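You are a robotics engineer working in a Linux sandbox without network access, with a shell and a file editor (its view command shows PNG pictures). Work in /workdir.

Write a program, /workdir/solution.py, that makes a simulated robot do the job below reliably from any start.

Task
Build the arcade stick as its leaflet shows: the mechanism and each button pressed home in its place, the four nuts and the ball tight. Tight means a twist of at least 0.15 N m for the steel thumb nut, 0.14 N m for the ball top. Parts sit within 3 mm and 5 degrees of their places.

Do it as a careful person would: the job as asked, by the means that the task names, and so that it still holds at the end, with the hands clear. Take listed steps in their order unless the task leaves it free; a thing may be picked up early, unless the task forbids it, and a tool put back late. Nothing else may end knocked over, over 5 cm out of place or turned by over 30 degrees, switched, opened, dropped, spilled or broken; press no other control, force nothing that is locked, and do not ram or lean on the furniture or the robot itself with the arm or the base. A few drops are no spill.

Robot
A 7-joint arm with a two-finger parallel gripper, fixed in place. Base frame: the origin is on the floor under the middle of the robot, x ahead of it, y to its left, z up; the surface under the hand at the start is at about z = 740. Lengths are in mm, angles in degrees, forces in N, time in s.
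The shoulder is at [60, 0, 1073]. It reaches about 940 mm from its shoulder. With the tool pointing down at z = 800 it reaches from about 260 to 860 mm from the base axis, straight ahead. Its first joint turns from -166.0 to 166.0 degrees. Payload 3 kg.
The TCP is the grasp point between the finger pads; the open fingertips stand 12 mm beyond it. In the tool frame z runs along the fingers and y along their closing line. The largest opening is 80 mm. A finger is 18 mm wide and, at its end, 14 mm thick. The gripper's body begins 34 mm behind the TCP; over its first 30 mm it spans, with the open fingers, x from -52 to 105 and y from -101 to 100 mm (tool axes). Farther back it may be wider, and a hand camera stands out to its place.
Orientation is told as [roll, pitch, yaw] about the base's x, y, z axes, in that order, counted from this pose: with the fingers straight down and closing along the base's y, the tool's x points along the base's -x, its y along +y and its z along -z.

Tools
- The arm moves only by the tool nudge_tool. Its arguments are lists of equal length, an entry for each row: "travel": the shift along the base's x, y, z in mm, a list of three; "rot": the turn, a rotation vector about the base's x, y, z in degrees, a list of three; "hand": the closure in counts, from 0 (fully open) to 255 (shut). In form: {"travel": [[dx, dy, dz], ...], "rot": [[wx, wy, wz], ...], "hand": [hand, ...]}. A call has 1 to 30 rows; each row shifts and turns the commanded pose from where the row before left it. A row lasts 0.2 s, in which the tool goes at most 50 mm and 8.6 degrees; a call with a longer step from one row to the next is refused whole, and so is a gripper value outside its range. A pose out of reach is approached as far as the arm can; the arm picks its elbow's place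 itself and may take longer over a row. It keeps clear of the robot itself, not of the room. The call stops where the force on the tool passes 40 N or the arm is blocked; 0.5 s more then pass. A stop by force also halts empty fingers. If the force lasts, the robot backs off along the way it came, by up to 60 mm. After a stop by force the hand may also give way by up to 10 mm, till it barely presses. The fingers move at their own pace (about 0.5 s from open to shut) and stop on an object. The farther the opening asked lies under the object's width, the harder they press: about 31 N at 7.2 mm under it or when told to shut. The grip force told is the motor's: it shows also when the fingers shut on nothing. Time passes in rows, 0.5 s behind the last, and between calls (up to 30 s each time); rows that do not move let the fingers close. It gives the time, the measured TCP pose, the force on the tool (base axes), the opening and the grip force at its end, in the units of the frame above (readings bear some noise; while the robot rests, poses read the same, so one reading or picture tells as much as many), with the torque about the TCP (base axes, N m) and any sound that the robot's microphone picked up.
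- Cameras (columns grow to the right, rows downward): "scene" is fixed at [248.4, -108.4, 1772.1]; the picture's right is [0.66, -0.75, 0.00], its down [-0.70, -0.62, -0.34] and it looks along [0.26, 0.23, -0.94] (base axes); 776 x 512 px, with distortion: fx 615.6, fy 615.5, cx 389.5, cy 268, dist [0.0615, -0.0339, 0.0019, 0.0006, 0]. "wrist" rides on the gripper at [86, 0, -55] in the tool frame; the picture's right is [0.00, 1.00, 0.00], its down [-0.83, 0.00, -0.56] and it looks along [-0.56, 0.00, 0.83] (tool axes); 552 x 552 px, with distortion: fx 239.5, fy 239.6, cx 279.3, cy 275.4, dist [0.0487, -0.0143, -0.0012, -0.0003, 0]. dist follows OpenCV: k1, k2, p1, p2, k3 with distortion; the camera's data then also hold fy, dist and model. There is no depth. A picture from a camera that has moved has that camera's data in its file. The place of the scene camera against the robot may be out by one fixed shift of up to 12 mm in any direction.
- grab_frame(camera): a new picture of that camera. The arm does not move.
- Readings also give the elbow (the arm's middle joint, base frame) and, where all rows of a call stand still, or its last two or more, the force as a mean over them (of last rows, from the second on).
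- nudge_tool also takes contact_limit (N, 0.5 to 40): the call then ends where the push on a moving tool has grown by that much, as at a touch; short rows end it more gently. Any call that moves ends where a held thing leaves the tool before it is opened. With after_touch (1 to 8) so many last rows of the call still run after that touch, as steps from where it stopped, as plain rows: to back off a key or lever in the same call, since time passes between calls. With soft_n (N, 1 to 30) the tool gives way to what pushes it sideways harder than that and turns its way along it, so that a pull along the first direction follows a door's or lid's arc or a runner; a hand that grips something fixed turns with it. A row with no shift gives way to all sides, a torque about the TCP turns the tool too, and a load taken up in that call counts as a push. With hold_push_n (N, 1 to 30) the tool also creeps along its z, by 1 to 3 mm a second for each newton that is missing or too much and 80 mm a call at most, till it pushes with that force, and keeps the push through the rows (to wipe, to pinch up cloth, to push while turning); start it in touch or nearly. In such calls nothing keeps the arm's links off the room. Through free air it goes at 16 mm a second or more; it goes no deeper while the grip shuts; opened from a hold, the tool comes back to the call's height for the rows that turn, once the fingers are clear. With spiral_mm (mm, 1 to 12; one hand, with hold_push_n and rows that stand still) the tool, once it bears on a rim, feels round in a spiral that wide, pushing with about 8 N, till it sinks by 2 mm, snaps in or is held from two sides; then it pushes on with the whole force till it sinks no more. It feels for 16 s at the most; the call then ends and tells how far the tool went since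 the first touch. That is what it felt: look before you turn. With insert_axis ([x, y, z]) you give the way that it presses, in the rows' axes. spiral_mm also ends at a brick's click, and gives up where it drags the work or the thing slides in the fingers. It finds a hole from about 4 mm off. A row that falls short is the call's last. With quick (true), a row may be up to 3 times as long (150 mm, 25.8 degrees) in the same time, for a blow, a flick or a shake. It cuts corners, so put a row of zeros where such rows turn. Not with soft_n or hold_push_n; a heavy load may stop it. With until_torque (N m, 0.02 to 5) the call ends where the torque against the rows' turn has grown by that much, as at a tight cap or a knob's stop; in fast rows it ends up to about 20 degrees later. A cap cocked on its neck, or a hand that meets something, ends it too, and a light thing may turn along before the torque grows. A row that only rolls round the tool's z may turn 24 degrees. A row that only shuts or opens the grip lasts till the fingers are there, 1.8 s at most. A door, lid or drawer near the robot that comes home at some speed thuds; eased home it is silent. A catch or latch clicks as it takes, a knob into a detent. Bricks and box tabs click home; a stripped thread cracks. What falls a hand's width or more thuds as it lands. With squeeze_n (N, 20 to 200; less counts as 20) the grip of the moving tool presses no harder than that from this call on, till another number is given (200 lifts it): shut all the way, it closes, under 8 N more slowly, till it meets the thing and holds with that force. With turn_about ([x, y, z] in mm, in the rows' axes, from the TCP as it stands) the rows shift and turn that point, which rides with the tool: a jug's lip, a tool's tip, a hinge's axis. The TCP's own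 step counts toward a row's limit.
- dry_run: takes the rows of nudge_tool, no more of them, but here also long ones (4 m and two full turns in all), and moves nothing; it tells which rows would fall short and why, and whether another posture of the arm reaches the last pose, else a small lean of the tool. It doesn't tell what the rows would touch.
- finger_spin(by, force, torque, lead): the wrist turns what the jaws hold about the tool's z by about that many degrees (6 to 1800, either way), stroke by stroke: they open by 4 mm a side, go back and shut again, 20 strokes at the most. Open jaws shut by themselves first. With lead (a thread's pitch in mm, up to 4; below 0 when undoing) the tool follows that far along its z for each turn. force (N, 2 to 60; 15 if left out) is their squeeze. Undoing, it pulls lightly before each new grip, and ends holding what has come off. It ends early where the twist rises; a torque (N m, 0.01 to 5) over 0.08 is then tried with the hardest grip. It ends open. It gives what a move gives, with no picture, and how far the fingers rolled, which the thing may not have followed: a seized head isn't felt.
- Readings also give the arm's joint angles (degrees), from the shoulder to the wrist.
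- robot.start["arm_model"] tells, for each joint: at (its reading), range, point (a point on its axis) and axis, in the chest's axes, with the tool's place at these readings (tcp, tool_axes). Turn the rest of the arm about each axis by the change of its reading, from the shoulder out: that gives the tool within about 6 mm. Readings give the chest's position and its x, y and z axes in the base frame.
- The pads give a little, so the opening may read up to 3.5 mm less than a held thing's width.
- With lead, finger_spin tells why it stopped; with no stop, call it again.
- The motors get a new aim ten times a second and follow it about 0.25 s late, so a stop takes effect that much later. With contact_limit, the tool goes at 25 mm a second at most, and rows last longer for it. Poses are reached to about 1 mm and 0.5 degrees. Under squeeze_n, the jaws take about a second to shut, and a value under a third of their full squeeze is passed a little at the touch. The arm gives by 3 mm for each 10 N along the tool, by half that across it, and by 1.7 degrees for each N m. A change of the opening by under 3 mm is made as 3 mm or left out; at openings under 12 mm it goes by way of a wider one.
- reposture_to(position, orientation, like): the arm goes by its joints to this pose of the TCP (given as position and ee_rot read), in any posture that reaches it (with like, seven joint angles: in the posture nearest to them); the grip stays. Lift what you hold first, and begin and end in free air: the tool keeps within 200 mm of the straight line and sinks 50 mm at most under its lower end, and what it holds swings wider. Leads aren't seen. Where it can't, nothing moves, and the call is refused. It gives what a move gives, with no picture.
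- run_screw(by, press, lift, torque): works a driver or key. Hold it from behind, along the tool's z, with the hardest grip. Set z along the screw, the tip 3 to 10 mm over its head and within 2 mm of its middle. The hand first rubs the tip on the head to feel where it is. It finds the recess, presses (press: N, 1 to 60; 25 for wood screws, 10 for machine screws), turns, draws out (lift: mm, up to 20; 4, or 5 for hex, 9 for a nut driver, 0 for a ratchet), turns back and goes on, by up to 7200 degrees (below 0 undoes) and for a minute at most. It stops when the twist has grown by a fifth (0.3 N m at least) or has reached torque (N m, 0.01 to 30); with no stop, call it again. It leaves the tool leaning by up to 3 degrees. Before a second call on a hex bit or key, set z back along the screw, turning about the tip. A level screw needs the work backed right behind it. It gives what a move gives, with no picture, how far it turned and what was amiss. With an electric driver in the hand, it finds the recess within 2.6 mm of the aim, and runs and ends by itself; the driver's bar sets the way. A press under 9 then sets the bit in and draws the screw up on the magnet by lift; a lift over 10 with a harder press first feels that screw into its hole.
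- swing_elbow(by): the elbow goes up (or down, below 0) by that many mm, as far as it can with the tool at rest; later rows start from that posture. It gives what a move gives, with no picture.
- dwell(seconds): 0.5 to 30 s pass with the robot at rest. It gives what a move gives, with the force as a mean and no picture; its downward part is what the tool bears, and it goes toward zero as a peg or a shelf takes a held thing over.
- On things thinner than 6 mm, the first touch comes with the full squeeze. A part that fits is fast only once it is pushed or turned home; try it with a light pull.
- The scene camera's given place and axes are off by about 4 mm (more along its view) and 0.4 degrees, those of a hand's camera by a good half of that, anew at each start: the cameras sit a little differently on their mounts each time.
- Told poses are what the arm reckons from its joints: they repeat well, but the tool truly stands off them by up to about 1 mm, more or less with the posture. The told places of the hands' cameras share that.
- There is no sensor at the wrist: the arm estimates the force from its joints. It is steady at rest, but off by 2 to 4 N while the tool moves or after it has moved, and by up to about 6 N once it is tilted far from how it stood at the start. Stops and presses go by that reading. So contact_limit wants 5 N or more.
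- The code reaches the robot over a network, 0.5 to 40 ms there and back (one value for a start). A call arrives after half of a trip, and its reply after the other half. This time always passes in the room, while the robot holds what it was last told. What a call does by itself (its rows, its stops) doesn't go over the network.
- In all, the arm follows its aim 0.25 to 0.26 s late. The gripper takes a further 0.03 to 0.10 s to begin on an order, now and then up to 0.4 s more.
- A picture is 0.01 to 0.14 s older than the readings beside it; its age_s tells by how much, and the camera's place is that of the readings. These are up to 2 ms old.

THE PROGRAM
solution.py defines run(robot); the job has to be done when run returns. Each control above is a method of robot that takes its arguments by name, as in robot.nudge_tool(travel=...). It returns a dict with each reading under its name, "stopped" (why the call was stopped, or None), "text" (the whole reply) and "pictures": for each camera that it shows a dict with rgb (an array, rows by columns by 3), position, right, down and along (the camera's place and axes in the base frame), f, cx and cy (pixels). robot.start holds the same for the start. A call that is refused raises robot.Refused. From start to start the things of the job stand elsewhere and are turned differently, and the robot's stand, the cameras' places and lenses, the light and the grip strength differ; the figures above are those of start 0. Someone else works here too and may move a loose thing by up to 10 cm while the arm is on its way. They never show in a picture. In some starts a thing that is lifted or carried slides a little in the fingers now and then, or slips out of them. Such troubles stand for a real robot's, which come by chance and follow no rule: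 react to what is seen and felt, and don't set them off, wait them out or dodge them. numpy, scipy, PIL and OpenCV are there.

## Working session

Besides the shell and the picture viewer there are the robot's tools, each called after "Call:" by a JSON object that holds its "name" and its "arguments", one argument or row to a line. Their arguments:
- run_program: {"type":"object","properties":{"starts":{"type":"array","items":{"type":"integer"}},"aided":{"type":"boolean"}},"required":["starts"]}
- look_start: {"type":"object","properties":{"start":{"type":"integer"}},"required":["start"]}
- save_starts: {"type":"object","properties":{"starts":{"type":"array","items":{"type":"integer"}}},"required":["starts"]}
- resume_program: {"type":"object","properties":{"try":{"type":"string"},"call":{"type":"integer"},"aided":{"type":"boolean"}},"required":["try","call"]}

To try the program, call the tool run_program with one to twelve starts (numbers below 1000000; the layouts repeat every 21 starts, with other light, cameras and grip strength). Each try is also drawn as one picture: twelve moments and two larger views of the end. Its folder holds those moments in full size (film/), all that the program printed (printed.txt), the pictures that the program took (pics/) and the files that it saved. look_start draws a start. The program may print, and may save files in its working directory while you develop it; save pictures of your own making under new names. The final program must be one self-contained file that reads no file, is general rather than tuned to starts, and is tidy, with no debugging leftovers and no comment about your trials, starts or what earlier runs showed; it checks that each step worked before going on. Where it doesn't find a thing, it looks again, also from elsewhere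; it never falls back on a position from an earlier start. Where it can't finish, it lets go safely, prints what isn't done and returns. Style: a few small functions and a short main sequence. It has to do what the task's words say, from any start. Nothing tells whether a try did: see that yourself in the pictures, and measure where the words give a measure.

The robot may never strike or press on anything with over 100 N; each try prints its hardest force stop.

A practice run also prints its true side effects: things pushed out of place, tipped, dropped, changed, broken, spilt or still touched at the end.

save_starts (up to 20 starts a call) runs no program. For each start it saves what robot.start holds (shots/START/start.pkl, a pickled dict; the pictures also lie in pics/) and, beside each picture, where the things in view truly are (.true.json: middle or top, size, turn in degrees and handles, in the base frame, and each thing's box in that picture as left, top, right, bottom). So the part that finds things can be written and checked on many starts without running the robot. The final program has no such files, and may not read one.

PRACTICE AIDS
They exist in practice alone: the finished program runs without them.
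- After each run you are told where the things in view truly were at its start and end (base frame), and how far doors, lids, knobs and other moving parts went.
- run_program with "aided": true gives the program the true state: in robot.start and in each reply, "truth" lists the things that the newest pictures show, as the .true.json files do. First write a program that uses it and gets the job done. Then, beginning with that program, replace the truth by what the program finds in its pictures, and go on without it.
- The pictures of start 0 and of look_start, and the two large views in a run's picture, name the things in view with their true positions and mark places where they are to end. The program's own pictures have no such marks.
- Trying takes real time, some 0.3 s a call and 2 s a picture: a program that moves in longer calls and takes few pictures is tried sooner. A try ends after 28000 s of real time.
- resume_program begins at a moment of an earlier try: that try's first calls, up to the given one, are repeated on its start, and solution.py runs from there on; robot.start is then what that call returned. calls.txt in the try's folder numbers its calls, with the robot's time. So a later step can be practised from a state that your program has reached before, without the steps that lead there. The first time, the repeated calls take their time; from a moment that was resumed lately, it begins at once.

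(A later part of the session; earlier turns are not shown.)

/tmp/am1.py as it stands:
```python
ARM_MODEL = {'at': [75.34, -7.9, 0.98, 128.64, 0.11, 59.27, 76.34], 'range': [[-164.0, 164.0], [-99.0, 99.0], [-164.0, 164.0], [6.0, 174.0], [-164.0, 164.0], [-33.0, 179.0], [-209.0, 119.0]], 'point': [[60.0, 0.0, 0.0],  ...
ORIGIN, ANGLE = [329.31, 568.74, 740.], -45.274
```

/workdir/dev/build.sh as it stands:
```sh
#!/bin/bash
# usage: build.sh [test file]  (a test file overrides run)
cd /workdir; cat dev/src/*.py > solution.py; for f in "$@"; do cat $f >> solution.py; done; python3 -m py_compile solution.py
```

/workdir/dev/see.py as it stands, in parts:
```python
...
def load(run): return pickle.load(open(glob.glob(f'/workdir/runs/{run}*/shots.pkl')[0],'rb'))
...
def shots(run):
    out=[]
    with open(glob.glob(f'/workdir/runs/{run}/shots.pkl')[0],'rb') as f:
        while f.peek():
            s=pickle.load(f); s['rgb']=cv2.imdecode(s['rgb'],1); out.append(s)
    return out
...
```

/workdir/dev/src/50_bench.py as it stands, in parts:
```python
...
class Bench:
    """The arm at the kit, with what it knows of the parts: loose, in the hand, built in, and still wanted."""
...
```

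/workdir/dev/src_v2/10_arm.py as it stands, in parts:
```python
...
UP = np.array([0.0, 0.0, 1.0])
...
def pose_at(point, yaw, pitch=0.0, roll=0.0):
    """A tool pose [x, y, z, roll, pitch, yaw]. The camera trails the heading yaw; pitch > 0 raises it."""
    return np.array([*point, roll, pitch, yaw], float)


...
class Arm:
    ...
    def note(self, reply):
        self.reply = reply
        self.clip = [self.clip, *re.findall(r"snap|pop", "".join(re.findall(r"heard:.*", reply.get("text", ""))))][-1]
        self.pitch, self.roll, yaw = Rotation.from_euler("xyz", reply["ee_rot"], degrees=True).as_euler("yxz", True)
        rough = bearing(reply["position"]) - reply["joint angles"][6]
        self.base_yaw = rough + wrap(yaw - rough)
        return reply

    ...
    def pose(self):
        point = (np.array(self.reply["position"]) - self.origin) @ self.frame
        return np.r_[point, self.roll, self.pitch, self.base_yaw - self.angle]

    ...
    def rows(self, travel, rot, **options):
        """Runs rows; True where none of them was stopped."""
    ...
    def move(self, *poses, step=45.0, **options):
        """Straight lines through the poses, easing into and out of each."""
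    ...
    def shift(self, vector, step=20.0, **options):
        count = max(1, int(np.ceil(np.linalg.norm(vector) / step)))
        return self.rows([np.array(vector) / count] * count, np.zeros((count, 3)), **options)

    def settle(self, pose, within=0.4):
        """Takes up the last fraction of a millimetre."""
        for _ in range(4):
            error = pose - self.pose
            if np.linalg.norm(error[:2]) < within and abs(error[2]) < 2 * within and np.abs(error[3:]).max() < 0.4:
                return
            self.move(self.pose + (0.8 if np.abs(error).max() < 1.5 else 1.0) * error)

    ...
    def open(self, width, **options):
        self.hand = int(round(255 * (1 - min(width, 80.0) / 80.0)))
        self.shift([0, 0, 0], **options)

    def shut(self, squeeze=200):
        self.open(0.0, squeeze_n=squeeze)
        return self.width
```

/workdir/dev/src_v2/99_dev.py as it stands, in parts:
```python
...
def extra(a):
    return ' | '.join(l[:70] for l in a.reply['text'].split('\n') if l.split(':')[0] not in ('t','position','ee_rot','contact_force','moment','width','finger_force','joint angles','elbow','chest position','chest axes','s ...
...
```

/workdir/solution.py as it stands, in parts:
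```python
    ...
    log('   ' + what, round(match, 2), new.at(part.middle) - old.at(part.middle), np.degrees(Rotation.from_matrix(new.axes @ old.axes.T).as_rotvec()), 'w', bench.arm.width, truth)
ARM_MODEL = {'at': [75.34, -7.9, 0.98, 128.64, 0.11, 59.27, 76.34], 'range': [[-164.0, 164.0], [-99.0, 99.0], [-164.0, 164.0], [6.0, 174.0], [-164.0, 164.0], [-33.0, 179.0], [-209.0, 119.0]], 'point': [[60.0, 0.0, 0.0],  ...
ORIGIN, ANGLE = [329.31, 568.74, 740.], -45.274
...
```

Call:
{"name": "resume_program", "arguments": {
  "try": "031_start1",
  "call": 222,
  "aided": true
}}

```text
start 1: the program ran to its end; ended at 616 s after 101 calls; force stops 0; side effects: none; picture: runs/035_start1/film.png
truly, at the start (base frame, mm): encoder board middle [-7.0, 707.0, 769.0], turned -45.0 degrees; control panel middle [141.0, 803.0, 777.0], turned -45.0 degrees; shaft sleeve middle [427.0, 361.0, 771.0], turned -174.0 degrees; dust washer middle [438.0, 297.0, 764.0], turned -45.0 degrees; joystick mechanism middle [76.0, 601.0, 775.0], turned 44.0 degrees; ball top middle [385.0, 275.0, 767.0], turned -48.0 degrees; steel thumb nut middle [197.0, 536.0, 756.0], turned 90.0 degrees; steel thumb nut middle [206.0, 486.0, 756.0], turned -45.0 degrees; steel thumb nut middle [266.0, 471.0, 756.0], turned 24.0 degrees; steel thumb nut middle [286.0, 407.0, 756.0], turned -45.0 degrees; arcade button middle [552.0, 334.0, 770.0], turned -45.0 degrees; arcade button middle [631.0, 458.0, 768.0], turned -102.0 degrees; arcade button middle [644.0, 336.0, 770.0], turned -45.0 degrees; arcade button middle [507.0, 380.0, 770.0], turned -45.0 degrees; arcade button middle [554.0, 426.0, 770.0], turned -45.0 degrees; arcade button middle [257.0, 360.0, 768.0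], turned 53.0 degrees
truly, at the end (base frame, mm): encoder board middle [363.0, 536.0, 770.0], turned 135.0 degrees; control panel middle [329.0, 570.0, 805.0], turned -45.0 degrees; shaft sleeve middle [427.0, 361.0, 771.0], turned -174.0 degrees; dust washer middle [438.0, 297.0, 764.0], turned -45.0 degrees; joystick mechanism middle [276.0, 616.0, 801.0], turned 135.0 degrees; ball top middle [385.0, 276.0, 767.0], turned -48.0 degrees; steel thumb nut middle [197.0, 537.0, 756.0], turned 90.0 degrees; steel thumb nut middle [196.0, 601.0, 812.0], turned 174.0 degrees; steel thumb nut middle [266.0, 471.0, 756.0], turned 24.0 degrees; steel thumb nut middle [286.0, 408.0, 756.0], turned -45.0 degrees; arcade button middle [552.0, 335.0, 770.0], turned -45.0 degrees; arcade button middle [631.0, 459.0, 768.0], turned -102.0 degrees; arcade button middle [644.0, 336.0, 770.0], turned -45.0 degrees; arcade button middle [507.0, 380.0, 770.0], turned -45.0 degrees; arcade button middle [554.0, 427.0, 770.0], turned -45.0 degrees; arcade button middle [257.0, 360.0, 768.0], turned 53.0 degrees
0 200 30.9 18.9 [(87.5, 3.3), (87.5, 5.7), (87.5, 8.2), (87.5, 10.2), (87.5, 12.4), (87.5, 14.6), (87.5, 16.6), (86.9, 17.3), (86.2, 17.9), (84.1, 17.3), (84.0, 18.3), (84.0, 18.7), (84.0, 20.9), (83.9, 23.2), (83.9, 25.2), (83.9, 26.6), ('rest', 83.8, 26.5)]
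83.29999999999995 [0.3, -0.4, 0.5]
0 20 16.9 19.1 [(86.4, 3.2), (86.4, 5.2), (86.4, 8.4), (86.4, 10.2), (86.3, 9.9), (85.1, 10.1), (84.7, 10.2), (84.0, 12.5), (84.0, 13.1), (83.9, 15.3), (83.9, 17.5), (83.9, 19.7), (83.8, 21.7), (83.8, 24.1), (83.8, 25.9), (83.8, 28.1), ('rest', 83.8, 27.8)]
83.20000000000005 [0.9, -1.5, 0.3]
5.5 200 30.6 18.9 [(87.2, 5.1), (87.2, 7.1), (87.2, 9.3), (87.2, 11.4), (87.2, 13.6), (87.2, 15.8), (87.2, 17.9), (86.7, 18.9), (85.2, 18.7), (84.8, 18.7), (83.9, 20.3), (83.8, 21.6), (83.8, 23.9), (83.8, 26.0), (83.8, 28.1), (83.7, 30.3), ('rest', 83.7, 30.0)]
83.60000000000002 [0.2, 0.3, 0.7]
0 200 31.2 18.9 [(86.5, 3.6), (86.5, 5.8), (86.5, 7.6), (86.4, 11.0), (86.4, 12.6), (86.4, 12.4), (86.4, 14.6), (86.4, 16.8), (85.8, 18.0), (84.2, 17.5), (84.1, 18.1), (84.1, 20.3), (84.0, 22.6), (84.0, 24.9), (84.0, 26.8), (83.9, 29.1), ('rest', 83.9, 28.7)]
83.79999999999995 [-0.5, -0.1, 0.7]
```

```bash
cd /workdir; cat > /tmp/e8.py <<'E'
def setup(robot):
    robot.start.setdefault('arm_model', ARM_MODEL)
    b = Bench(robot); a = b.arm; a.origin, a.angle = np.array(ORIGIN), ANGLE; a.hand = int(255*(1-32/80))
    return b, a
def nut(robot):
    return [(t['yaw'] % 360, t['centre'][:2]) for t in robot.grab_frame(camera='wrist')['truth'] if 'nut' in t['name'] and t['centre'][2] > 800]
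def run(robot):
    b, a = setup(robot)
    M = lambda: a.reply['moment'][2]
    for sq, push in ((23, 0), (23, 0), (23, 25), (23, 25), (23, 25), (200, 0), (200, 25), (200, 25), (200, 25), (200, 25)):
        a.settle(pose_at([-116, -71, 85.5], 220)); a.shut(sq); f = a.reply['finger_force']
        opt = dict(hold_push_n=push) if push else {}
        if push: a.rows(np.zeros((6, 3)), np.zeros((6, 3)), **opt)
        z0, F0 = a.pose[2], a.reply['contact_force'][2]
        a.rows(np.zeros((10, 3)), [[0, 0, -6]] * 10, **opt); m, z1, F1, w, why = M(), a.pose[2], a.reply['contact_force'], a.width, a.reply['stopped']
        a.note(robot.dwell(seconds=1)); m1 = M(); a.note(robot.dwell(seconds=2)); m2 = M()
        if push: a.shift(0.3 * F1[2] * UP)
        a.open(32, squeeze_n=200)
        print(f, push, 'z', round(z0, 1), F0, round(z1, 1), F1, 'w', w, 'M', m, m1, m2, M(), nut(robot), round(a.pose[2], 1), why)
E
dev/build.sh /tmp/am1.py /tmp/e8.py
```

```text
(no output)
```

Call:
{"name": "resume_program", "arguments": {
  "try": "031_start1",
  "call": 222,
  "aided": true
}}

```text
start 1: the program ran to its end; ended at 679 s after 101 calls; force stops 1, the hardest at 40 N; side effects: none; picture: runs/036_start1/film.png
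truly, at the start (base frame, mm): encoder board middle [-7.0, 707.0, 769.0], turned -45.0 degrees; control panel middle [141.0, 803.0, 777.0], turned -45.0 degrees; shaft sleeve middle [427.0, 361.0, 771.0], turned -174.0 degrees; dust washer middle [438.0, 297.0, 764.0], turned -45.0 degrees; joystick mechanism middle [76.0, 601.0, 775.0], turned 44.0 degrees; ball top middle [385.0, 275.0, 767.0], turned -48.0 degrees; steel thumb nut middle [197.0, 536.0, 756.0], turned 90.0 degrees; steel thumb nut middle [206.0, 486.0, 756.0], turned -45.0 degrees; steel thumb nut middle [266.0, 471.0, 756.0], turned 24.0 degrees; steel thumb nut middle [286.0, 407.0, 756.0], turned -45.0 degrees; arcade button middle [552.0, 334.0, 770.0], turned -45.0 degrees; arcade button middle [631.0, 458.0, 768.0], turned -102.0 degrees; arcade button middle [644.0, 336.0, 770.0], turned -45.0 degrees; arcade button middle [507.0, 380.0, 770.0], turned -45.0 degrees; arcade button middle [554.0, 426.0, 770.0], turned -45.0 degrees; arcade button middle [257.0, 360.0, 768.0], turned 53.0 degrees
truly, at the end (base frame, mm): encoder board middle [363.0, 536.0, 770.0], turned 135.0 degrees; control panel middle [330.0, 570.0, 805.0], turned -45.0 degrees; shaft sleeve middle [427.0, 361.0, 771.0], turned -174.0 degrees; dust washer middle [439.0, 298.0, 764.0], turned -45.0 degrees; joystick mechanism middle [277.0, 617.0, 801.0], turned 135.0 degrees; ball top middle [386.0, 276.0, 767.0], turned -48.0 degrees; steel thumb nut middle [197.0, 537.0, 756.0], turned 90.0 degrees; steel thumb nut middle [197.0, 602.0, 812.0], turned 162.0 degrees; steel thumb nut middle [266.0, 472.0, 756.0], turned 24.0 degrees; steel thumb nut middle [286.0, 408.0, 756.0], turned -45.0 degrees; arcade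 button middle [552.0, 335.0, 770.0], turned -45.0 degrees; arcade button middle [631.0, 459.0, 768.0], turned -102.0 degrees; arcade button middle [644.0, 336.0, 770.0], turned -45.0 degrees; arcade button middle [507.0, 380.0, 770.0], turned -45.0 degrees; arcade button middle [554.0, 427.0, 770.0], turned -45.0 degrees; arcade button middle [257.0, 361.0, 768.0], turned 53.0 degrees
18.7 0 z 85.3 0.7 85.4 [-0.9, -0.3, 1.3] w 18.9 M 0.02 0.02 0.01 0.04 [(173.0, [196.0, 601.0])] 85.3 None
17.7 0 z 85.0 0.1 84.8 [-0.6, 1.3, 0.1] w 18.9 M 0.05 0.06 0.06 0.08 [(173.0, [196.0, 601.0])] 84.8 None
18.5 25 z 83.9 24.7 80.1 [0.7, -0.2, 1.4] w 19.1 M 0.07 0.04 0.06 -0.05 [(172.0, [196.0, 601.0])] 79.2 stopped in row 10: the force on the tool passed its limit at 40 N (the readings are from after the stop); the commanded pose is now the measured one
18.1 25 z 83.9 24.9 83.9 [-3.3, -8.0, 24.5] w 18.9 M -0.04 -0.04 -0.05 -0.09 [(171.0, [196.0, 601.0])] 83.8 None
18.3 25 z 83.7 24.0 79.0 [-0.2, -7.2, 25.9] w 19.3 M 0.18 0.22 0.15 -0.06 [(170.0, [197.0, 601.0])] 79.1 None
31.3 0 z 85.4 2.6 85.2 [0.6, 0.6, 1.1] w 18.7 M 0.01 -0.09 -0.06 -0.02 [(168.0, [196.0, 601.0])] 85.2 None
30.9 25 z 83.8 23.5 83.9 [-2.9, -7.2, 24.6] w 18.7 M -0.04 -0.06 -0.14 -0.07 [(164.0, [197.0, 601.0])] 83.7 None
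31.2 25 z 83.8 23.9 83.9 [-4.3, -6.0, 23.5] w 18.9 M 0.13 0.05 0.0 -0.06 [(163.0, [197.0, 601.0])] 83.8 None
30.7 25 z 83.8 24.0 83.9 [-4.2, -8.2, 24.7] w 18.9 M 0.06 0.0 -0.04 0.02 [(163.0, [197.0, 601.0])] 83.8 None
30.8 25 z 84.2 24.7 83.9 [-3.0, -7.1, 23.8] w 18.9 M 0.16 0.11 0.11 0.01 [(162.0, [197.0, 602.0])] 83.8 None
```

```bash
cd /workdir
for s in 23 30 17 26 27 34; do echo == $s; awk '/^step 17/{p=1} p' runs/031_start$s/log.txt | cut -c1-190 | head -${N:-32}; done
```

```text
== 23
step 17 ball top call 913 t 2277.6 wall 23:24:18 cpu 95
  examine ball top 0.98 0.98 4 [407.5 121.3  11.3] T0.1 az-133 yaw0.2 [ 0.6 -0.4  1. ]
   ball votes 0.2
  take ball top [407.5 121.3  10.7] T0.0 az0 yaw0.0 (array([407.5, 121.3,  29.2,   0. ,   0. , 120. ]), 47, -106)
   poised 0.92 1
   held 0.92  0.94 [-1.3  0.  -0.7] [ 0. -0. -0.] w 33.0 true [-0.4 -0.6 -0.4] T1/0
   ~ nudge_tool ['heard: pop']
   lowered 5.2 [-0.4  0.4] [-1.3, -1.9, 2.2] True
   spin [-70.2  -4.3 115.4] fingers rolled: 1080.0 | strokes: 7
   spin [-69.5  -3.4 118.2] fingers rolled: 313.0 | strokes: 4 | stopped: the twist at the wrist rose to the torque asked for
   wring 0.08 -0.14 = 0.22 18.1
   pull 3.3 [-1.9, -1.1, -0.3]
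   push [-71.   -1.9 142.5] [-3.4, -1.9, 21.2] 
   push [-71.2  -1.5 142.4] [-6.9, -3.3, 29.5] 
  TROUBLE the ball top did not go home [-70.4  -3.9 149.6   0.4   0.3  27.3]  0.0
  at seat 0.94 [-0.   1.1  2.8] 0.2 0.0
   spin [-70.2  -2.7 118.3] fingers rolled: 2.0 | strokes: 2 | stopped: the twist at the wrist rose to the torque asked for
   wring 0.26 -0.24 = 0.5 19.3
   pull 3.8 [-0.3, -0.3, -2.9]
   push [-71.   -2.3 142.9] [-2.6, -1.9, 20.9] 
   push [-71.   -2.1 142.8] [-6.4, -3.9, 30.2] 
  TROUBLE the ball top did not go home [-69.9  -3.9 150.2   0.    0.1 222.2]  0.0
  at seat 0.94 [0.1 1.1 2.7] 0.2 0.0
   spin [-70.5  -2.7 117.6] fingers rolled: 2.0 | strokes: 2 | stopped: the twist at the wrist rose to the torque asked for
   wring 0.25 -0.12 = 0.37 19.9
   pull 3.1 [-2.5, -1.3, -1.5]
   push [-71.2  -1.9 142.9] [-5.1, -2.4, 21.2] 
   push [-71.4  -1.8 142.9] [-9.7, -4.9, 30.6] 
  TROUBLE the ball top did not go home [-70.2  -4.3 150.    0.2   0.   41.8]  0.0
  at seat 0.93 [-0.3  1.4  3.1] 0.1 -0.0
   spin [-70.2  -2.4 118.1] fingers rolled: 2.0 | strokes: 2 | stopped: the twist at the wrist rose to the torque asked for
   wring 0.15 -0.21 = 0.36 19.0
== 30
step 17 ball top call 846 t 1952.2 wall 23:19:19 cpu 75
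  examine ball top 0.99 0.99 4 [ 325.8 -159.2   11. ] T0.1 az-174 yaw0.1 [-1.8  0.3  0.6]
   ball votes 0.2
  take ball top [ 325.8 -159.2   10.7] T0.0 az0 yaw0.0 (array([ 325.8, -159.2,   29.2,    0. ,    0. ,  105. ]), 47, -106)
   poised 0.95 1
   held 0.93  0.93 [-1.1  0.6 -0.7] [-0.   5.1 -0. ] w 32.3 true [-1.8  0.9 -0.6] T1/0
   lowered 5.2 [-0.8 -0.6] [-1.0, -0.6, 1.1] True
   spin [-71.8  -3.8 116.6] fingers rolled: 1070.0 | strokes: 7
   spin [-72.4  -3.6 118. ] fingers rolled: 312.0 | strokes: 4 | stopped: the twist at the wrist rose to the torque asked for
   wring 0.45 0.09 = 0.36 20.0
   pull 3.3 [0.9, -0.1, -2.9]
   push [-70.7  -1.8 142.2] [-1.9, -1.2, 21.2] 
   push [-70.7  -2.  141.9] [-2.8, -4.5, 29.1] 
   pull 3.7 [-1.6, -0.7, -1.7]
   push [-71.   -1.6 141.9] [1.6, -2.7, 22.4] 
   push [-70.7  -1.5 141.8] [0.7, -5.8, 29.7] 
   pull 3.3 [1.0, 0.2, -3.5]
   push [-71.2  -2.6 142.2] [-1.7, -4.3, 21.6] 
   push [-71.2  -2.1 142.2] [-2.5, -7.9, 29.2] 
  TROUBLE the mechanism does not stay in its clips [-70.7  -4.2 150.3   0.   -0.3  14.1]  0.0
  at seat 0.96 [-1.   0.3  2.5] 0.0 0.0
   spin [-70.7  -3.6 117.5] fingers rolled: 2.0 | strokes: 2 | stopped: the twist at the wrist rose to the torque asked for
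   wring 0.28 0.09 = 0.19 18.3
   pull 3.5 [-0.1, -0.6, -1.4]
   push [-70.5  -1.6 141.9] [0.7, -3.5, 21.8] 
   push [-70.2  -2.5 141.3] [-1.3, -9.9, 30.6] 
   pull 3.0 [1.5, -0.1, -0.9]
   push [-71.4  -1.6 142.2] [0.2, -4.5, 21.6] 
   push [-70.9  -0.8 142. ] [-1.8, -8.2, 31.6] 
   pull 3.7 [0.2, 0.4, -0.8]
   push [-70.7  -1.4 142. ] [-1.2, -4.5, 22.0] 
   push [-70.9  -1.3 142. ] [-2.0, -8.0, 29.7] 
== 17
step 17 ball top call 919 t 2157.3 wall 23:21:22 cpu 82
  examine ball top 0.99 0.99 4 [ 182.5 -184.    11.4] T0.1 az-98 yaw0.2 [ 0.3  3.4 -0.1]
   ball votes 0.0
  take ball top [ 182.5 -184.    10.7] T0.0 az0 yaw0.0 (array([ 182.5, -184. ,   29.2,    0. ,    0. ,  120. ]), 47, -106)
   poised 0.96 1
   held 0.95  0.95 [ 0.4  0.1 -0.9] [-0.1 -0.6  0. ] w 32.3 true [-0.1  0.3 -0.5] T1/1
   ~ nudge_tool ['heard: pop']
   lowered 4.5 [-0.3  0.2] [-1.5, 0.0, 2.2] True
   ~ nudge_tool ['heard: snap']
   spin [-70.3  -3.7 115. ] fingers rolled: 1070.0 | strokes: 7
   spin [-70.2  -3.4 118.1] fingers rolled: 313.0 | strokes: 4 | stopped: the twist at the wrist rose to the torque asked for
   wring 0.44 0.06 = 0.38 20.8
   pull 0.0 [1.7, 1.6, -9.2]
  at seat 0.94 [-0.1  0.1  1.4] 0.3 0.0
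DONE 982 2337.7 None
== 26
step 17 ball top call 871 t 2174.0 wall 23:22:37 cpu 68
  examine ball top 0.97 0.97 4 [ 436.5 -145.5   11.5] T0.1 az96 yaw0.1 [0.3 6.7 1.2]
   ball votes 1.4
  take ball top [ 436.5 -145.5   10.7] T0.0 az0 yaw0.0 (array([ 436.5, -145.5,   29.2,    0. ,    0. ,  105. ]), 47, -106)
   poised 0.91 1
   held 0.78  0.94 [-0.2  0.8 -1.7] [ 0.  -5.1  0.1] w 32.5 true [-0.  -0.2 -0.3] T1/0
   ~ nudge_tool ['heard: pop']
   lowered 4.0 [0.2 0.3] [-0.5, 1.2, 1.1] True
   ~ nudge_tool ['heard: snap']
   spin [-69.8  -3.8 114.5] fingers rolled: 1070.0 | strokes: 7
   spin [-69.6  -4.3 116.6] fingers rolled: 312.0 | strokes: 4 | stopped: the twist at the wrist rose to the torque asked for
   ~ nudge_tool ['heard: pop']
   ~ nudge_tool ['heard: snap']
   wring 0.53 0.07 = 0.46 20.6
   pull 0.0 [0.1, 2.5, -9.7]
  at seat 0.95 [-0.2 -0.4  1.7] 0.2 -0.1
DONE 932 2359.8 None
== 27
step 17 ball top call 891 t 2064.7 wall 23:20:04 cpu 89
  examine ball top 0.91 0.91 4 [358.8 158.4   0.1] T0.1 az-55 yaw-0.3 [-0.3 -1.5  1.8]
   ball votes 10.5
  take ball top [358.4 146.8   7. ] T48.5 az88 yaw-0.6 (array([358.8, 158.4,  19.9,   6. , -16.3,  93.5]), 47, 57)
   poised 0.71 1
   set down 90 [ 381.1 -161.9   30.4    0.    25.4  300. ]
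   held 0.83  0.88 [-1.9  0.2  2.4] [-0.  -5.5  0.1] w 33.0 true [ 0.4 -0.4  0.8] T42/90
   touch 2.2
  examine ball top 0.99 0.99 4 [ 376.8 -158.6   13.1] T0.0 az-175 yaw-0.2 [-1.5  0.7 -1.7]
   ball votes 1.9
  take ball top [ 376.8 -158.6   10.7] T0.0 az0 yaw0.0 (array([ 376.8, -158.6,   29.2,    0. ,    0. ,  105. ]), 47, -106)
   poised 0.89 1
   held 0.48 SLID 0.93 [-1.3 -0.5 -3. ] [-0.  -0.6  0.2] w 32.5 true [ 0.5 -0.1 -2.5] T36/0
  TROUBLE the ball top has slid in the fingers [-69.8  -4.1 132.2   0.2   0.3 150.2]  32.5
   set down 0 [ -60.5 -151.3   25.8    0.     0.6   90. ]
   held 0.95  0.96 [ 0.2 -0.2 -0.1] [ 0.   1.5 -0.2] w 32.5 true [ 1.6 -0.   1.2] T36/0
   touch 2.5
  examine ball top 0.97 0.97 4 [ -60.  -151.2   13. ] T0.1 az-135 yaw-0.3 [-0.1 -1.3 -0.1]
   ball votes 3.8
  take ball top [ -60.  -151.2   10.7] T0.0 az0 yaw0.0 (array([ -60. , -151.2,   29.2,    0. ,    0. ,   90. ]), 47, -105)
   poised 0.86 1
   held 0.50 SLID 0.93 [-0.8 -0.4 -2.5] [-0.   5.6  0.1] w 32.5 true [ 0.8 -0.3 -2.1] T37/0
  TROUBLE the ball top has slid in the fingers [-70.3  -4.1 132.9   0.4  -0.2 149.5]  32.5
   set down 0 [ -80.4 -150.8   26.5    0.    -5.6   90. ]
   held 0.94  0.95 [-0.1 -0.2 -0.1] [ 0.1  0.1 -0.1] w 32.5 true [2.  0.9 1. ] T42/0
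   touch 2.5
  examine ball top 0.95 0.95 4 [ -80.8 -149.7   13.2] T0.4 az-144 yaw-0.2 [-0.6  0.4 -0. ]
   ball votes 1.9
  take ball top [ -80.9 -149.8   10.7] T0.0 az0 yaw0.0 (array([ -80.9, -149.8,   29.2,    0. ,    0. ,   90. ]), 47, -105)
   poised 0.92 1
   held 0.55 SLID 0.91 [-0.9 -0.4 -2.1] [ 0.1 -5.6  0.1] w 32.2 true [ 0.7 -0.4 -1.3] T37/0
  TROUBLE the ball top has slid in the fingers [-69.9  -3.4 132.6   0.1   0.  149.7]  32.2
== 34
step 17 ball top call 950 t 2734.1 wall 23:33:58 cpu 80
  examine ball top 0.99 0.99 4 [ 375.  -167.8   11.5] T0.1 az-139 yaw0.1 [-0.7  2.6 -0. ]
   ball votes 0.2
  take ball top [ 375.  -167.9   10.7] T0.0 az0 yaw0.0 (array([ 375. , -167.9,   29.2,    0. ,    0. ,  105. ]), 47, -106)
   poised 0.95 1
   held 0.93  0.93 [-1.   0.3 -0.3] [ 0.  -0.1 -0.1] w 33.1 true [-0.7  0.2 -0.7] T0/0
   ~ nudge_tool ['heard: pop']
   lowered 4.7 [0.1 0.3] [3.0, 2.8, 0.8] True
   ~ nudge_tool ['heard: snap']
   spin [-70.3  -3.4 116.4] fingers rolled: 1090.0 | strokes: 7
   spin [-69.9  -4.  117.4] fingers rolled: 301.0 | strokes: 4 | stopped: the twist at the wrist rose to the torque asked for
   wring 0.21 -0.22 = 0.43 19.5
   pull 0.0 [2.7, 1.9, -10.5]
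  at seat 0.94 [0.2 0.4 1.8] 0.1 -0.1
DONE 1005 2910.3 None
```

```bash
cd /workdir; for s in 1 11 12 17 23 24 25 26 27 30 34 37; do echo "== $s: $(grep -E '^step|heard' runs/031_start$s/log.txt | awk '/^step/{s=$2;next}{gsub(/.*heard: /,""); gsub(/[\]\x27]/,""); printf "%s:%s ", s,$0}')"; done; cat /tmp/e1.py; cat runs/028_start14/printed.txt | cut -c1-170; cat /tmp/e2.py | tail -22; cat runs/029_start14/printed.txt | cut -c1-170
```

```text
== 1: 0:snap 0:snap 
== 11: 0:snap 0:snap 7:snap 7:snap 8:snap 8:snap 9:snap 9:snap 10:snap 10:snap 
== 12: 0:snap 0:snap 
== 17: 0:snap 0:snap 7:snap 7:snap 8:snap 8:snap 9:snap 9:snap 10:snap 10:snap 11:snap 11:snap 12:snap 12:snap 13:snap 13:snap 14:snap 14:snap 17:pop 17:snap 
== 23: 0:snap 0:snap 7:snap 7:snap 8:snap 8:snap 9:snap 9:snap 10:snap 10:snap 11:snap 11:snap 12:snap 12:snap 13:snap 13:snap 14:snap 14:snap 17:pop 
== 24: 0:snap 0:snap 
== 25: 0:snap 0:snap 
== 26: 0:snap 0:snap 7:snap 7:snap 8:snap 8:snap 9:snap 9:snap 10:snap 10:snap 11:snap 11:snap 12:snap 12:snap 13:snap 13:snap 14:snap 14:snap 17:pop 17:snap 17:pop 17:snap 
== 27: 0:snap 0:snap 7:snap 7:snap 8:snap 8:snap 9:snap 9:snap 10:snap 10:snap 11:snap 11:snap 12:snap 12:snap 13:snap 13:snap 14:snap 14:snap 17:pop 17:snap 
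== 30: 0:snap 0:snap 7:snap 7:snap 8:snap 8:snap 9:snap 9:snap 10:snap 10:snap 11:snap 11:snap 12:snap 12:snap 13:snap 13:snap 14:snap 14:snap 16:pop 16:pop | stopped in row 8: it sank and bears again, or is held from two sides;  
== 34: 0:snap 0:snap 7:snap 7:snap 8:snap 8:snap 9:snap 9:snap 10:snap 10:snap 11:snap 11:snap 12:snap 12:snap 13:snap 13:snap 14:snap 14:snap 17:pop 17:snap 
== 37: 0:snap 0:snap 
def setup(robot):
    robot.start.setdefault('arm_model', ARM_MODEL)
    b = Bench(robot); a = b.arm; a.origin, a.angle = np.array([399.2, 569.4, 740.]), -45.33; a.hand = 255
    return b, a
def s(a, tag=''):
    r = a.reply; print(tag, r['t'], a.pose, 'F', np.array(r['contact_force']) @ a.frame, 'M', r['moment'], 'w', r['width'], extra(a)[:150])
def pull(a):
    a.shut(); z = a.pose[2]; s(a, ' pull0')
    for _ in range(4):
        a.shift(1.0 * UP); a.rows(np.zeros((2, 3)), np.zeros((2, 3))); print('   up', round(a.pose[2] - z, 1), a.reply['contact_force'], extra(a)[:60])
    a.shift(-4 * UP); s(a, ' pull back'); a.open(47); s(a, ' open')
def run(robot):
    b, a = setup(robot); s(a, 'start')
    a.shift((118 - a.pose[2]) * UP, step=1.5, contact_limit=6); s(a, 'low'); a.open(47, squeeze_n=200)
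    P = np.array([-69.8, -3.7, 118.])
    for by in (1800, 1800):
        a.settle(pose_at(P, a.pose[5])); a.note(robot.finger_spin(by=by, force=15, torque=0.15, lead=1.0)); s(a, 'spin'); a.open(47, squeeze_n=200); s(a, ' open')
    a.settle(pose_at(P - 3 * UP, a.pose[5])); pull(a)
    for k in range(4):
        a.settle(pose_at(P - 3 * UP + [0.4 * k, 0, 0], a.pose[5])); t = a.reply['t']; a.note(robot.finger_spin(by=120, force=60, torque=0.3)); s(a, 'hard')
        if k == 0: print(a.reply['text'])
        a.open(47, squeeze_n=200); s(a, ' open')
        if a.clip == 'pop' or k == 3:
            a.settle(pose_at(P - 3 * UP, a.pose[5])); pull(a); break
start 2431.7 [-70.1  -5.2 133.1   0.    0.6 149.7] F [-0.2  2.3  0.4] M [-0.2, 0.0, -0.04] w 32.8 taken
low 2434.4 [-70.5  -4.6 119.8   0.    0.5 149.7] F [-0.4  2.3  3.6] M [-0.35, 0.03, 0.05] w 32.8 
spin 2500.9 [-68.9  -5.3 114.5   0.6   0.5 -11.1] F [-2.4  2.5 -1.1] M [-0.3, -0.02, 0.06] w 51.0 fingers rolled: 1060.0 | strokes: 7
 open 2502.2 [-69.   -5.3 114.5   0.6   0.5 -11.1] F [-2.5  2.6 -1.1] M [-0.3, -0.03, 0.06] w 47.0 
spin 2548.6 [-69.7  -5.1 116.3  -0.3  -0.1 157.3] F [-0.4  4.2 -1.6] M [-0.37, 0.19, -0.01] w 50.6 fingers rolled: 364.0 | strokes: 5 | stopped: the twist at the wrist ro
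 open 2549.8 [-69.7  -5.1 116.3  -0.3  -0.1 157.3] F [-0.3  4.2 -1.5] M [-0.38, 0.2, -0.03] w 46.6 
 pull0 2551.4 [-70.3  -4.6 115.    0.   -0.1 157.4] F [-2.9 -1.4  0.2] M [-0.35, -0.1, -0.02] w 32.3 
   up 0.0 [-2.9, 1.9, -0.2] 
   up 0.0 [-2.9, 2.6, -2.4] 
   up 0.1 [-2.7, 3.2, -4.5] 
   up 0.1 [-2.4, 4.0, -6.4] 
 pull back 2558.6 [-70.3  -4.6 115.1   0.   -0.1 157.5] F [-3.2 -2.   0. ] M [-0.37, -0.05, 0.04] w 32.3 
 open 2559.7 [-69.5  -3.7 115.5   0.   -0.1 157.5] F [-1.9  2.4 -1.1] M [-0.42, -0.02, -0.03] w 47.5 
hard 2570.6 [-70.2  -4.6 115.3   0.1  -0.1 146.5] F [-1.6  0.9 -0.6] M [-0.23, -0.1, -0.02] w 32.3 fingers rolled: 1.0 | strokes: 2 | stopped: it has come off its thread 
t: 2570.6
position: [346.6, 616.1, 855.3]
ee_rot: [0.1, -0.1, 101.2]
contact_force: [-0.5, 1.8, -0.6]
moment: [-0.23, -0.1, -0.02]
width: 32.3
finger_force: 30.9
joint angles: [45.9, 40.4, 22.1, 95.9, -19.1, 47.5, -25.0]
elbow: [220.8, 209.9, 1264.1]
chest position: [-0.1, 0.0, 1073.0]
chest axes: [[1.0, 0.0, 0.0], [0.0, 1.0, 0.0], [0.0, 0.0, 1.0]]
fingers rolled: 1.0
strokes: 2
stopped: it has come off its thread and is still held
 open 2571.5 [-70.2  -4.6 115.4   0.1  -0.1 146.5] F [-1.5  1.2 -0.6] M [-0.25, -0.1, 0.0] w 47.5 
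hard 2582.7 [-69.3  -5.1 115.5   0.3  -0.1 146.3] F [-1.7  4.7 -0.2] M [-0.5, 0.13, 0.09] w 32.5 fingers rolled: 1.0 | strokes: 2 | stopped: it has come off its thread an
 open 2583.6 [-69.3  -5.1 115.5   0.3  -0.1 146.3] F [-1.6  4.7 -0.3] M [-0.5, 0.12, 0.1] w 47.5 
hard 2596.5 [-69.8  -4.5 115.    0.3   0.2 143.2] F [ 0.3  1.2 -1.1] M [-0.08, -0.01, 0.02] w 32.8 heard: pop | fingers rolled: 1.0 | strokes: 2 | stopped: it has come of
 open 2597.4 [-69.8  -4.4 115.    0.3   0.2 143.2] F [ 0.3  1.3 -1.2] M [-0.09, -0.01, 0.02] w 46.6 
 pull0 2600.2 [-70.2  -3.7 115.   -0.3  -0.3 143.2] F [-0.9  2.5 -1.8] M [-0.29, 0.04, 0.01] w 32.8 
   up 1.7 [1.0, 2.4, -3.6] 
   up 1.9 [0.9, 2.4, -3.6] 
   up 3.3 [1.0, 2.3, -3.3] 
   up 3.8 [1.0, 2.3, -3.3] 
 pull back 2608.9 [-70.   -3.8 116.1  -0.3  -0.4 143.2] F [-1.3  3.2  1.2] M [-0.2, 0.11, 0.09] w 32.8 
 open 2609.8 [-69.8  -3.9 114.8  -0.3   0.1 143.2] F [-1.9  3.2 -1.9] M [-0.43, 0.05, 0.09] w 46.6 
    b = Bench(robot); a = b.arm; a.origin, a.angle = np.array([399.2, 569.4, 740.]), -45.33; a.hand = 255
    return b, a
def s(a, tag=''):
    r = a.reply; print(tag, a.pose[[0,1,2,5]], 'F', np.array(r['contact_force']) @ a.frame, 'M', r['moment'][2], extra(a)[:70])
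def pull(a):
    a.shut(); z = a.pose[2]; s(a, ' pull0')
    for _ in range(4):
        a.shift(1.0 * UP); a.rows(np.zeros((2, 3)), np.zeros((2, 3))); print('   up', round(a.pose[2] - z, 1), a.reply['contact_force'], extra(a)[:60])
    a.shift(-4 * UP); s(a, ' pull back'); a.open(47); s(a, ' open')

def run(robot):
    b, a = setup(robot)
    a.shift((118 - a.pose[2]) * UP, step=1.5, contact_limit=6); a.open(47, squeeze_n=200)
    P = np.array([-69.8, -3.7, 118.])
    for by in (1800, 1800):
        a.settle(pose_at(P, a.pose[5])); a.note(robot.finger_spin(by=by, force=15, torque=0.15, lead=1.0)); a.open(47, squeeze_n=200)
    s(a, 'spun')
    for k, (dx, opts) in enumerate([(0, {}), (0, dict(soft_n=1)), (1.0, dict(hold_push_n=6, soft_n=2)), (1.0, {})]):
        a.settle(pose_at(P - 3 * UP + [dx, 0, 0], 150)); a.shut(); s(a, f'grip{k}')
        a.rows(np.zeros((30, 3)), [[0, 0, -1.0]] * 30, until_torque=0.2 + 0.02 * k, **opts); s(a, ' turned')
        a.open(47); s(a, ' open')
    a.settle(pose_at(P - 3 * UP, 150)); a.shut(); z = a.pose[2]; a.shift(4 * UP, step=1); print('pull', a.pose[2] - z); a.shift(-4 * UP); a.open(47); print(a.clip)
spun [-69.7  -5.2 116.5 162.3] F [-0.4  3.3 -1.5] M 0.01 
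grip0 [-69.6  -4.7 114.7 150.4] F [ 0.1  0.5 -0.3] M 0.1 
 turned [-69.5  -4.7 114.7 148.2] F [ 1.1  2.7 -1.3] M 0.12 stopped in row 3: the torque grew by the amount asked; the commanded p
 open [-69.5  -4.7 114.7 148.2] F [ 1.7  3.2 -1.3] M 0.09 
grip1 [-70.2  -4.4 115.4 149.8] F [-0.8 -1.  -1. ] M 0.05 
 turned [-70.3  -3.9 115.3 137.9] F [-0.6  3.2  0.7] M 0.06 heard: pop | stopped in row 15: the torque grew by the amount asked; t
 open [-70.4  -3.8 115.3 137.9] F [-1.4  2.5  0.6] M 0.01 heard: snap
grip2 [-69.8  -4.4 114.9 150. ] F [-2.8 -2.6  0.3] M -0.08 
 turned [-69.9  -4.3 114.9 149.4] F [-1.6  1.5 -0.3] M -0.13 stopped in row 3: the torque grew by the amount asked; the commanded p
 open [-69.9  -4.3 114.9 149.9] F [ 0.2  1.1 -1.1] M -0.03 
grip3 [-69.2  -4.9 114.9 149.9] F [-1.9 -0.6 -1.2] M -0.05 
 turned [-69.   -5.1 114.9 149.3] F [-2.9  3.6 -0.3] M -0.09 stopped in row 3: the torque grew by the amount asked; the commanded p
 open [-68.9  -5.  114.9 149.3] F [-2.5  5.  -0.8] M 0.03 
pull 0.0
snap
```

```bash
cd /workdir; for s in 1 11 12 17 23 24 25 26 27 30 34 37; do echo "== $s: $(awk '/^step 1 /{exit} /push|lowered|at seat/' runs/031_start$s/log.txt | tr -s ' ' | tr '\n' ';')"; done | cut -c1-260; awk '/^step 15/{p=1} /^step 17/{exit} p' runs/031_start30/log.txt | cut -c1-200; grep -n "hold_push" runs/031_start23/calls.log | tail -15 | head -3| cut -c1-200;  grep -n "finge" runs/031_start23/calls.log | tail -8 | head -3 | cut -c1-100; grep -n "finge" runs/031_start30/calls.log | tail -8 | head -3 | cut -c1-100
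```

```text
== 1:  lowered 0.8 [0.3 0.7] [0.1, 0.7, 2.6] False; push [-70.8 -2.5 115. ] [-2.7, -7.4, 23.2] heard: snap; at seat 0.81 [ 0.1 -0.7 0.9] 0.5 -0.1;
== 11:  lowered 1.1 [ 0.6 -0.4] [-0.6, -0.9, 0.2] False; push [-70.4 -2.9 114.7] [-2.2, -5.6, 22.0] heard: snap; at seat 0.87 [-0. -0.2 -0. ] 0.4 0.1;
== 12:  lowered 1.0 [-0.3 0.5] [-0.8, -0.5, 0.3] True; push [-70. -3.3 116. ] [-4.4, -8.9, 23.4] heard: snap; at seat 0.86 [0.3 0.3 1.4] 0.3 -0.1;
== 17:  lowered 0.9 [-0.2 0.3] [-0.8, 1.3, -1.6] False; push [-70. -4.2 114.9] [-5.6, -7.1, 21.1] heard: snap; at seat 0.88 [0.3 0. 0.3] 0.2 0.1;
== 23:  lowered 1.2 [-0.2 0.8] [-1.5, -0.2, 0.7] True; push [-70. -3.7 115.4] [-8.2, -5.5, 20.9] heard: snap; at seat 0.88 [ 0.2 -0. 0.8] 0.4 0.3;
== 24:  lowered 1.6 [-0.1 0.6] [-0.3, -0.7, 2.1] False; push [-70.9 -3.1 115. ] [-4.2, -7.8, 21.9] heard: snap; at seat 0.87 [ 0. -0. 0.2] 0.6 -0.0;
== 25:  lowered 1.3 [-0.1 0.1] [-0.8, 1.6, 0.1] False; push [-69.9 -2.9 115.3] [-4.2, -7.6, 22.6] heard: snap; at seat 0.88 [0.2 0.1 0.5] 0.2 -0.2;
== 26:  lowered 0.9 [ 0.3 -0. ] [0.3, -0.4, 2.1] True; push [-70.1 -3.2 115.1] [-4.6, -8.8, 22.1] heard: snap; at seat 0.88 [ 0.1 -0.1 0.4] 0.3 0.4;
== 27:  lowered 1.5 [0.2 0. ] [0.8, -2.2, -1.2] True; push [-70.3 -3.1 115.5] [-3.7, -9.6, 22.8] heard: snap; at seat 0.84 [ 0.1 -0.3 0.5] 0.1 -0.2;
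== 30:  lowered 11.0 [-0. 1.1] [1.3, -1.8, 0.2] True; push [-70.8 -3.9 82. ] [0.9, -1.1, -0.8] the tool went since the first touch: [-1.0, -0.2, -8.6] | stopped in row 8: it sank and bears again, or is held from two sides; ; lowered 1.7 [-0.9 -0.1] [0.9, -1.2,
== 34:  lowered 1.5 [0.3 0.2] [0.5, 0.5, 0.9] True; push [-70.2 -3.5 115.2] [-7.3, -2.5, 20.8] heard: snap; at seat 0.87 [-0. 0.3 0.8] 0.7 0.2;
== 37:  lowered 1.4 [-0.4 0.1] [0.6, 1.4, 1.5] False; push [-70.1 -4. 115.3] [-3.3, -6.4, 21.3] heard: snap; at seat 0.87 [-0. 0.1 1. ] 0.1 0.2;
step 15 shaft sleeve call 774 t 1828.4 wall 23:17:29 cpu 72
  examine shaft sleeve 0.99 0.99 2 [410.5 -87.8  11.6] T0.6 az155 yaw-0.2 [-2.3  0.5  0.1]
  take shaft sleeve [410.2 -87.7  10.7] T0.0 az-25 yaw-0.5 (array([410.2, -87.7,  48.7,   0. ,  -0. , 105. ]), 25, -106)
   poised 0.97 1
   held 0.98  0.98 [-0.5  0.1  0.5] [ 0.1 -0.2  0.1] w 12.2 true [-0.7  0.8 -0.7] T0/0
   lowered 41.7 [-0.1  0.3] [-0.4, -0.1, 1.8] True
   push [-71.7  -3.9  92.5] [0.0, 0.0, -0.4] the tool went since the first touch: [-1.5, 0.8, -41.9] | stopped in row 8: it sank and bears again, or is held from two sides; 
   lowered -0.6 [-2.   0.3] [0.1, -0.1, 1.5] False
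  at seat 0.68 [-1.4 -0.2  0.6] 0.3 0.1
step 16 dust washer call 808 t 1882.0 wall 23:18:08 cpu 74
  examine dust washer 1.0 1.0 2 [ 267.5 -115.7   24. ] T1.5 az45 yaw0.0 [-2.1 -0.6  0.1]
  take dust washer [ 267.5 -115.7   23. ] T0.0 az45 yaw0.0 (array([ 267.5, -115.7,   32. ,    0. ,   -0. , -165. ]), 50, -104)
   poised 0.89 1
   held 0.81  0.86 [-0.5  0.3 -0.7] [-1.1  0.6 -0. ] w 36.0 true [-1.3  0.9 -1.2] T2/0
   lowered 27.0 [0.  1.4] [1.1, -1.4, -0.1] True
   push [-69.   -2.5 102.9] [0.0, -0.1, 0.9] the tool went since the first touch: [0.8, -0.5, 0.0] | stopped in row 8: it sank and bears again, or is held from two sides; 
   lowered 26.9 [0.6 1.8] [-0.5, -0.2, 1.1] True
   ~ nudge_tool ['heard: pop']
   push [-69.4  -4.8  79. ] [-0.1, 1.6, 2.0] the tool went since the first touch: [-2.2, -2.0, -24.0] | heard: pop | stopped in row 8: it sank and bears again, or is held from two sides; 
   lowered 3.7 [ 0.4 -0.8] [0.3, 1.5, 1.4] False
  at seat 0.75 [-0.6 -0.6  1. ] 0.8 -0.0
707:847 2173.2 nudge 8 {'hold_push_n': 22} [37.4 58.5 88.3] [-0.3, 0.0, 60.1] w 0.0 F [ 3.8 -9.8 22.2] M [0.23, -0.06, -0.11] 
820:980 2463.2 nudge 8 {'hold_push_n': 22} [-71.   -1.9 142.5] [0.7, 0.1, -62.7] w 0.0 F [ 1.9 -3.4 21.2] M [0.37, -0.07, -0.07] 
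821:981 2465.3 nudge 8 {'hold_push_n': 30} [-71.2  -1.5 142.4] [0.8, 0.1, -62.6] w 0.0 F [ 3.3 -6.9 29.5] M [0.33, -0.01, 0.0] 
791:951 2393.1 finge 0 {'by': 1800, 'force': 15, 'torque': 0.15, 'lead': 1.0} [-70.2  -4.3 115.4] [-
797:957 2433.2 finge 0 {'by': 1800, 'force': 15, 'torque': 0.15, 'lead': 1.0} [-69.5  -3.4 118.2] [-
836:998 2499.0 finge 0 {'by': 1800, 'force': 15, 'torque': 0.15, 'lead': 1.0} [-70.2  -2.7 118.3] [0
737:880 2069.2 finge 0 {'by': 1800, 'force': 15, 'torque': 0.15, 'lead': 1.0} [-71.8  -3.8 116.6] [-
743:886 2110.9 finge 0 {'by': 1800, 'force': 15, 'torque': 0.15, 'lead': 1.0} [-72.4  -3.6 118. ] [-
812:957 2220.2 finge 0 {'by': 1800, 'force': 15, 'torque': 0.15, 'lead': 1.0} [-70.7  -3.6 117.5] [0
```

```bash
cd /workdir; sed -n '806,824p' runs/031_start23/calls.log | cut -c1-180; python3 - <<'E'
import pickle
for st_,call in ((23,950),(30,879)):
    st=pickle.load(open(f'shots/{st_}/start.pkl','rb'))
    f=open(f'/workdir/runs/031_start{st_}/shots.pkl','rb')
    try:
        while 1:
            s=pickle.load(f)
            if s['call']<=call: o,a=s['origin'],s['angle']
    except EOFError: pass
    open(f'/tmp/am{st_}.py','w').write('ARM_MODEL = '+repr(st['arm_model'])+f'\nORIGIN, ANGLE = {[float(x) for x in o]}, {float(a)}\n'); print(o,a)
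E
grep -E "follow|^kit" runs/031_start30/log.txt
```

```text
966 2445.0 nudge 7  [-69.7  -4.6 151.5] [0.1, -0.2, -62.8] w 47.0 F [ 0.2 -1.9  0.3] M [0.18, -0.1, -0.16] 
967 2445.7 nudge 1 {'squeeze_n': 200} [-69.8  -4.5 151.5] [0.1, -0.2, -62.8] w 47.0 F [ 0.1 -2.   0.2] M [0.19, -0.09, -0.15] 
968 2446.6 nudge 2  [-70.2  -4.1 154.7] [0.1, -0.2, -62.8] w 47.0 F [ 0.3 -2.7  1.1] M [0.21, -0.21, -0.05] 
969 2449.6 nudge 12 {'contact_limit': 8} [-70.6  -3.5 115.5] [-0.1, 0.3, -62.8] w 47.0 F [-1.6 -1.8 -0.2] M [0.19, -0.08, -0.19] 
970 2450.3 nudge 1  [-70.5  -3.6 115.2] [-0.1, 0.3, -62.8] w 47.0 F [-1.2 -1.9 -0.2] M [0.21, -0.1, -0.18] 
971 2451.0 nudge 1  [-69.6  -4.1 115.3] [-0.3, -0.2, -62.7] w 47.0 F [ 0.2 -0.8  0.1] M [0.39, 0.03, -0.15] 
972 2451.9 nudge 1 {'squeeze_n': 200} [-69.7  -4.  115.1] [-0.4, -0.2, -62.7] w 32.8 F [ 1.  -0.7  0.2] M [0.41, 0.11, -0.12] 
973 2453.2 nudge 4  [-69.7  -4.5 118.4] [-0.2, -0.2, -62.7] w 32.8 F [ 1.1 -1.9 -0.3] M [0.4, -0.15, -0.14] 
974 2453.9 nudge 1  [-69.7  -4.4 118.4] [-0.3, -0.2, -62.7] w 32.8 F [ 1.2 -1.9 -0.5] M [0.39, -0.18, -0.15] 
975 2454.9 nudge 1  [-69.7  -4.4 118.6] [-0.3, -0.2, -62.7] w 46.7 F [ 0.9 -1.2  1.5] M [0.35, -0.07, -0.14] 
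976 2456.8 nudge 7  [-69.   -4.4 156.3] [-0.2, -0.2, -62.7] w 46.7 F [-1.2 -1.6 -1.3] M [0.04, 0.01, -0.12] 
977 2457.7 nudge 1 {'squeeze_n': 200} [-69.1  -4.4 156.3] [-0.3, -0.2, -62.7] w 0.0 F [-1.2 -1.6 -1.3] M [0.03, 0.01, -0.13] 
978 2458.6 nudge 2  [-69.7  -4.4 156.3] [0.2, 0.1, -62.7] w 0.0 F [ 1.4 -1.9 -0.9] M [0.32, -0.15, -0.11] 
979 2461.1 nudge 9 {'contact_limit': 6} [-70.6  -3.8 143.4] [0.3, 0.1, -62.7] w 0.0 F [ 0.9 -0.4  2.1] M [0.24, 0.05, -0.17] stopped in row 9: the force on the tool changed by as m
980 2463.2 nudge 8 {'hold_push_n': 22} [-71.   -1.9 142.5] [0.7, 0.1, -62.7] w 0.0 F [ 1.9 -3.4 21.2] M [0.37, -0.07, -0.07] 
981 2465.3 nudge 8 {'hold_push_n': 30} [-71.2  -1.5 142.4] [0.8, 0.1, -62.6] w 0.0 F [ 3.3 -6.9 29.5] M [0.33, -0.01, 0.0] 
982 2466.6 nudge 4  [-70.4  -3.9 149.6] [0.4, 0.3, -62.6] w 0.0 F [ 0.5 -2.3 -1.5] M [0.34, -0.37, -0.14] 
983 2467.6 nudge 1 {'squeeze_n': 200} [-70.4  -3.9 149.9] [0.4, 0.3, -62.6] w 6.1 F [ 0.1 -2.  -1.1] M [0.23, -0.38, -0.13] 
984 2469.5 nudge 7 {'contact_limit': 15} [-69.9  -4.1 175.3] [0.4, 0.3, -62.7] w 6.1 F [ 1.5 -0.8 -0.3] M [0.38, -0.22, -0.23] 
[633.05030745 220.08376625 740.        ] -89.90061944689856
[367.33886774 531.70055378 740.        ] -45.155760832396744
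kit [365.5 532.6 740. ] -45.15 [1.46, 1.66, -4.65, -0.06, -0.08, 0.11]
  follow 0.83 [-0.6  0.  -0.3] 0.0
  follow 0.82 [ 0.8 -0.2 -1. ] 0.0
  follow 0.86 [ 0.5  0.5 -1.7] 0.0
  follow 0.85 [-1.3 -0.1  1.1] 0.0
  follow 0.82 [ 2.5  0.4 -0. ] -0.01
```

```bash
cd /workdir; cat > /tmp/e9.py <<'E'
def setup(robot):
    robot.start.setdefault('arm_model', ARM_MODEL)
    b = Bench(robot); a = b.arm; a.origin, a.angle = np.array(ORIGIN), ANGLE; a.hand = 255
    return b, a
def F(a): return np.array(a.reply['contact_force']) @ a.frame
def s(a, tag=''):
    print(tag, a.pose[:5], 'F', F(a), extra(a)[:50])
def truth(robot):
    print('   truth', [(t['name'][:4], t['centre'], t['tilt']) for t in robot.grab_frame(camera='wrist')['truth'] if t['name'][:4] in ('ball', 'joys', 'shaf')])
def straight(a, force, zero):
    for _ in range(7):
        a.shift((F(a) - zero - force * UP) * [0.13, 0.13, 0.3], step=4.0)
        if a.clip == 'snap': break
    s(a, f' straight {force}')
def pull(a, by=4):
    a.shift(15 * UP); a.open(47); a.move(pose_at([-70, -4, 115], a.pose[5]), step=6); a.settle(pose_at([-70, -4, 115], a.pose[5])); a.shut(); z = a.pose[2]
    a.shift(by * UP, step=1.0); loose = a.pose[2] - z > 1.5; print(' pull', round(a.pose[2] - z, 1), F(a), extra(a)[:30]); a.shift(-by * UP * (not loose)); return loose
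def pop(a):
    a.shift([0, 2.5, 0], step=0.5); s(a, ' side'); a.shift([0, -2.5, 4], step=1); s(a, ' up')
def onto(a):
    a.open(47); a.shift(40 * UP); a.shut(); a.settle(pose_at([-70, -4, 150], a.pose[5])); z = F(a); a.shift(-12 * UP, step=2.0, contact_limit=6); s(a, ' onto'); a.clip = None; return z
def run(robot):
    b, a = setup(robot); s(a, 'start'); truth(robot); zero = np.array([1.0, -1.5, -0.5])
    for k in range(4):
        print('round', k)
        if k % 2 == 0:
            for f in (22, 30):
                if a.clip != 'snap': a.rows(np.zeros((8, 3)), np.zeros((8, 3)), hold_push_n=f, soft_n=1.5); s(a, f' soft {f}')
        for f in (24, 33):
            if a.clip != 'snap': straight(a, f, zero)
        a.shift(12 * UP, step=4); truth(robot)
        if not pull(a): pop(a)
        else:
            for f in (22, 30):
                if a.clip != 'snap': a.shift(-2 * UP); straight(a, f, np.zeros(3))
            if a.clip == 'snap': a.shift(7 * UP); pop(a)
            else: a.shift(20 * UP, step=2); s(a, ' high'); a.shift(-10 * UP, step=2)
        zero = onto(a); truth(robot)
E
dev/build.sh /tmp/am23.py /tmp/e9.py
```

```text
(no output)
```

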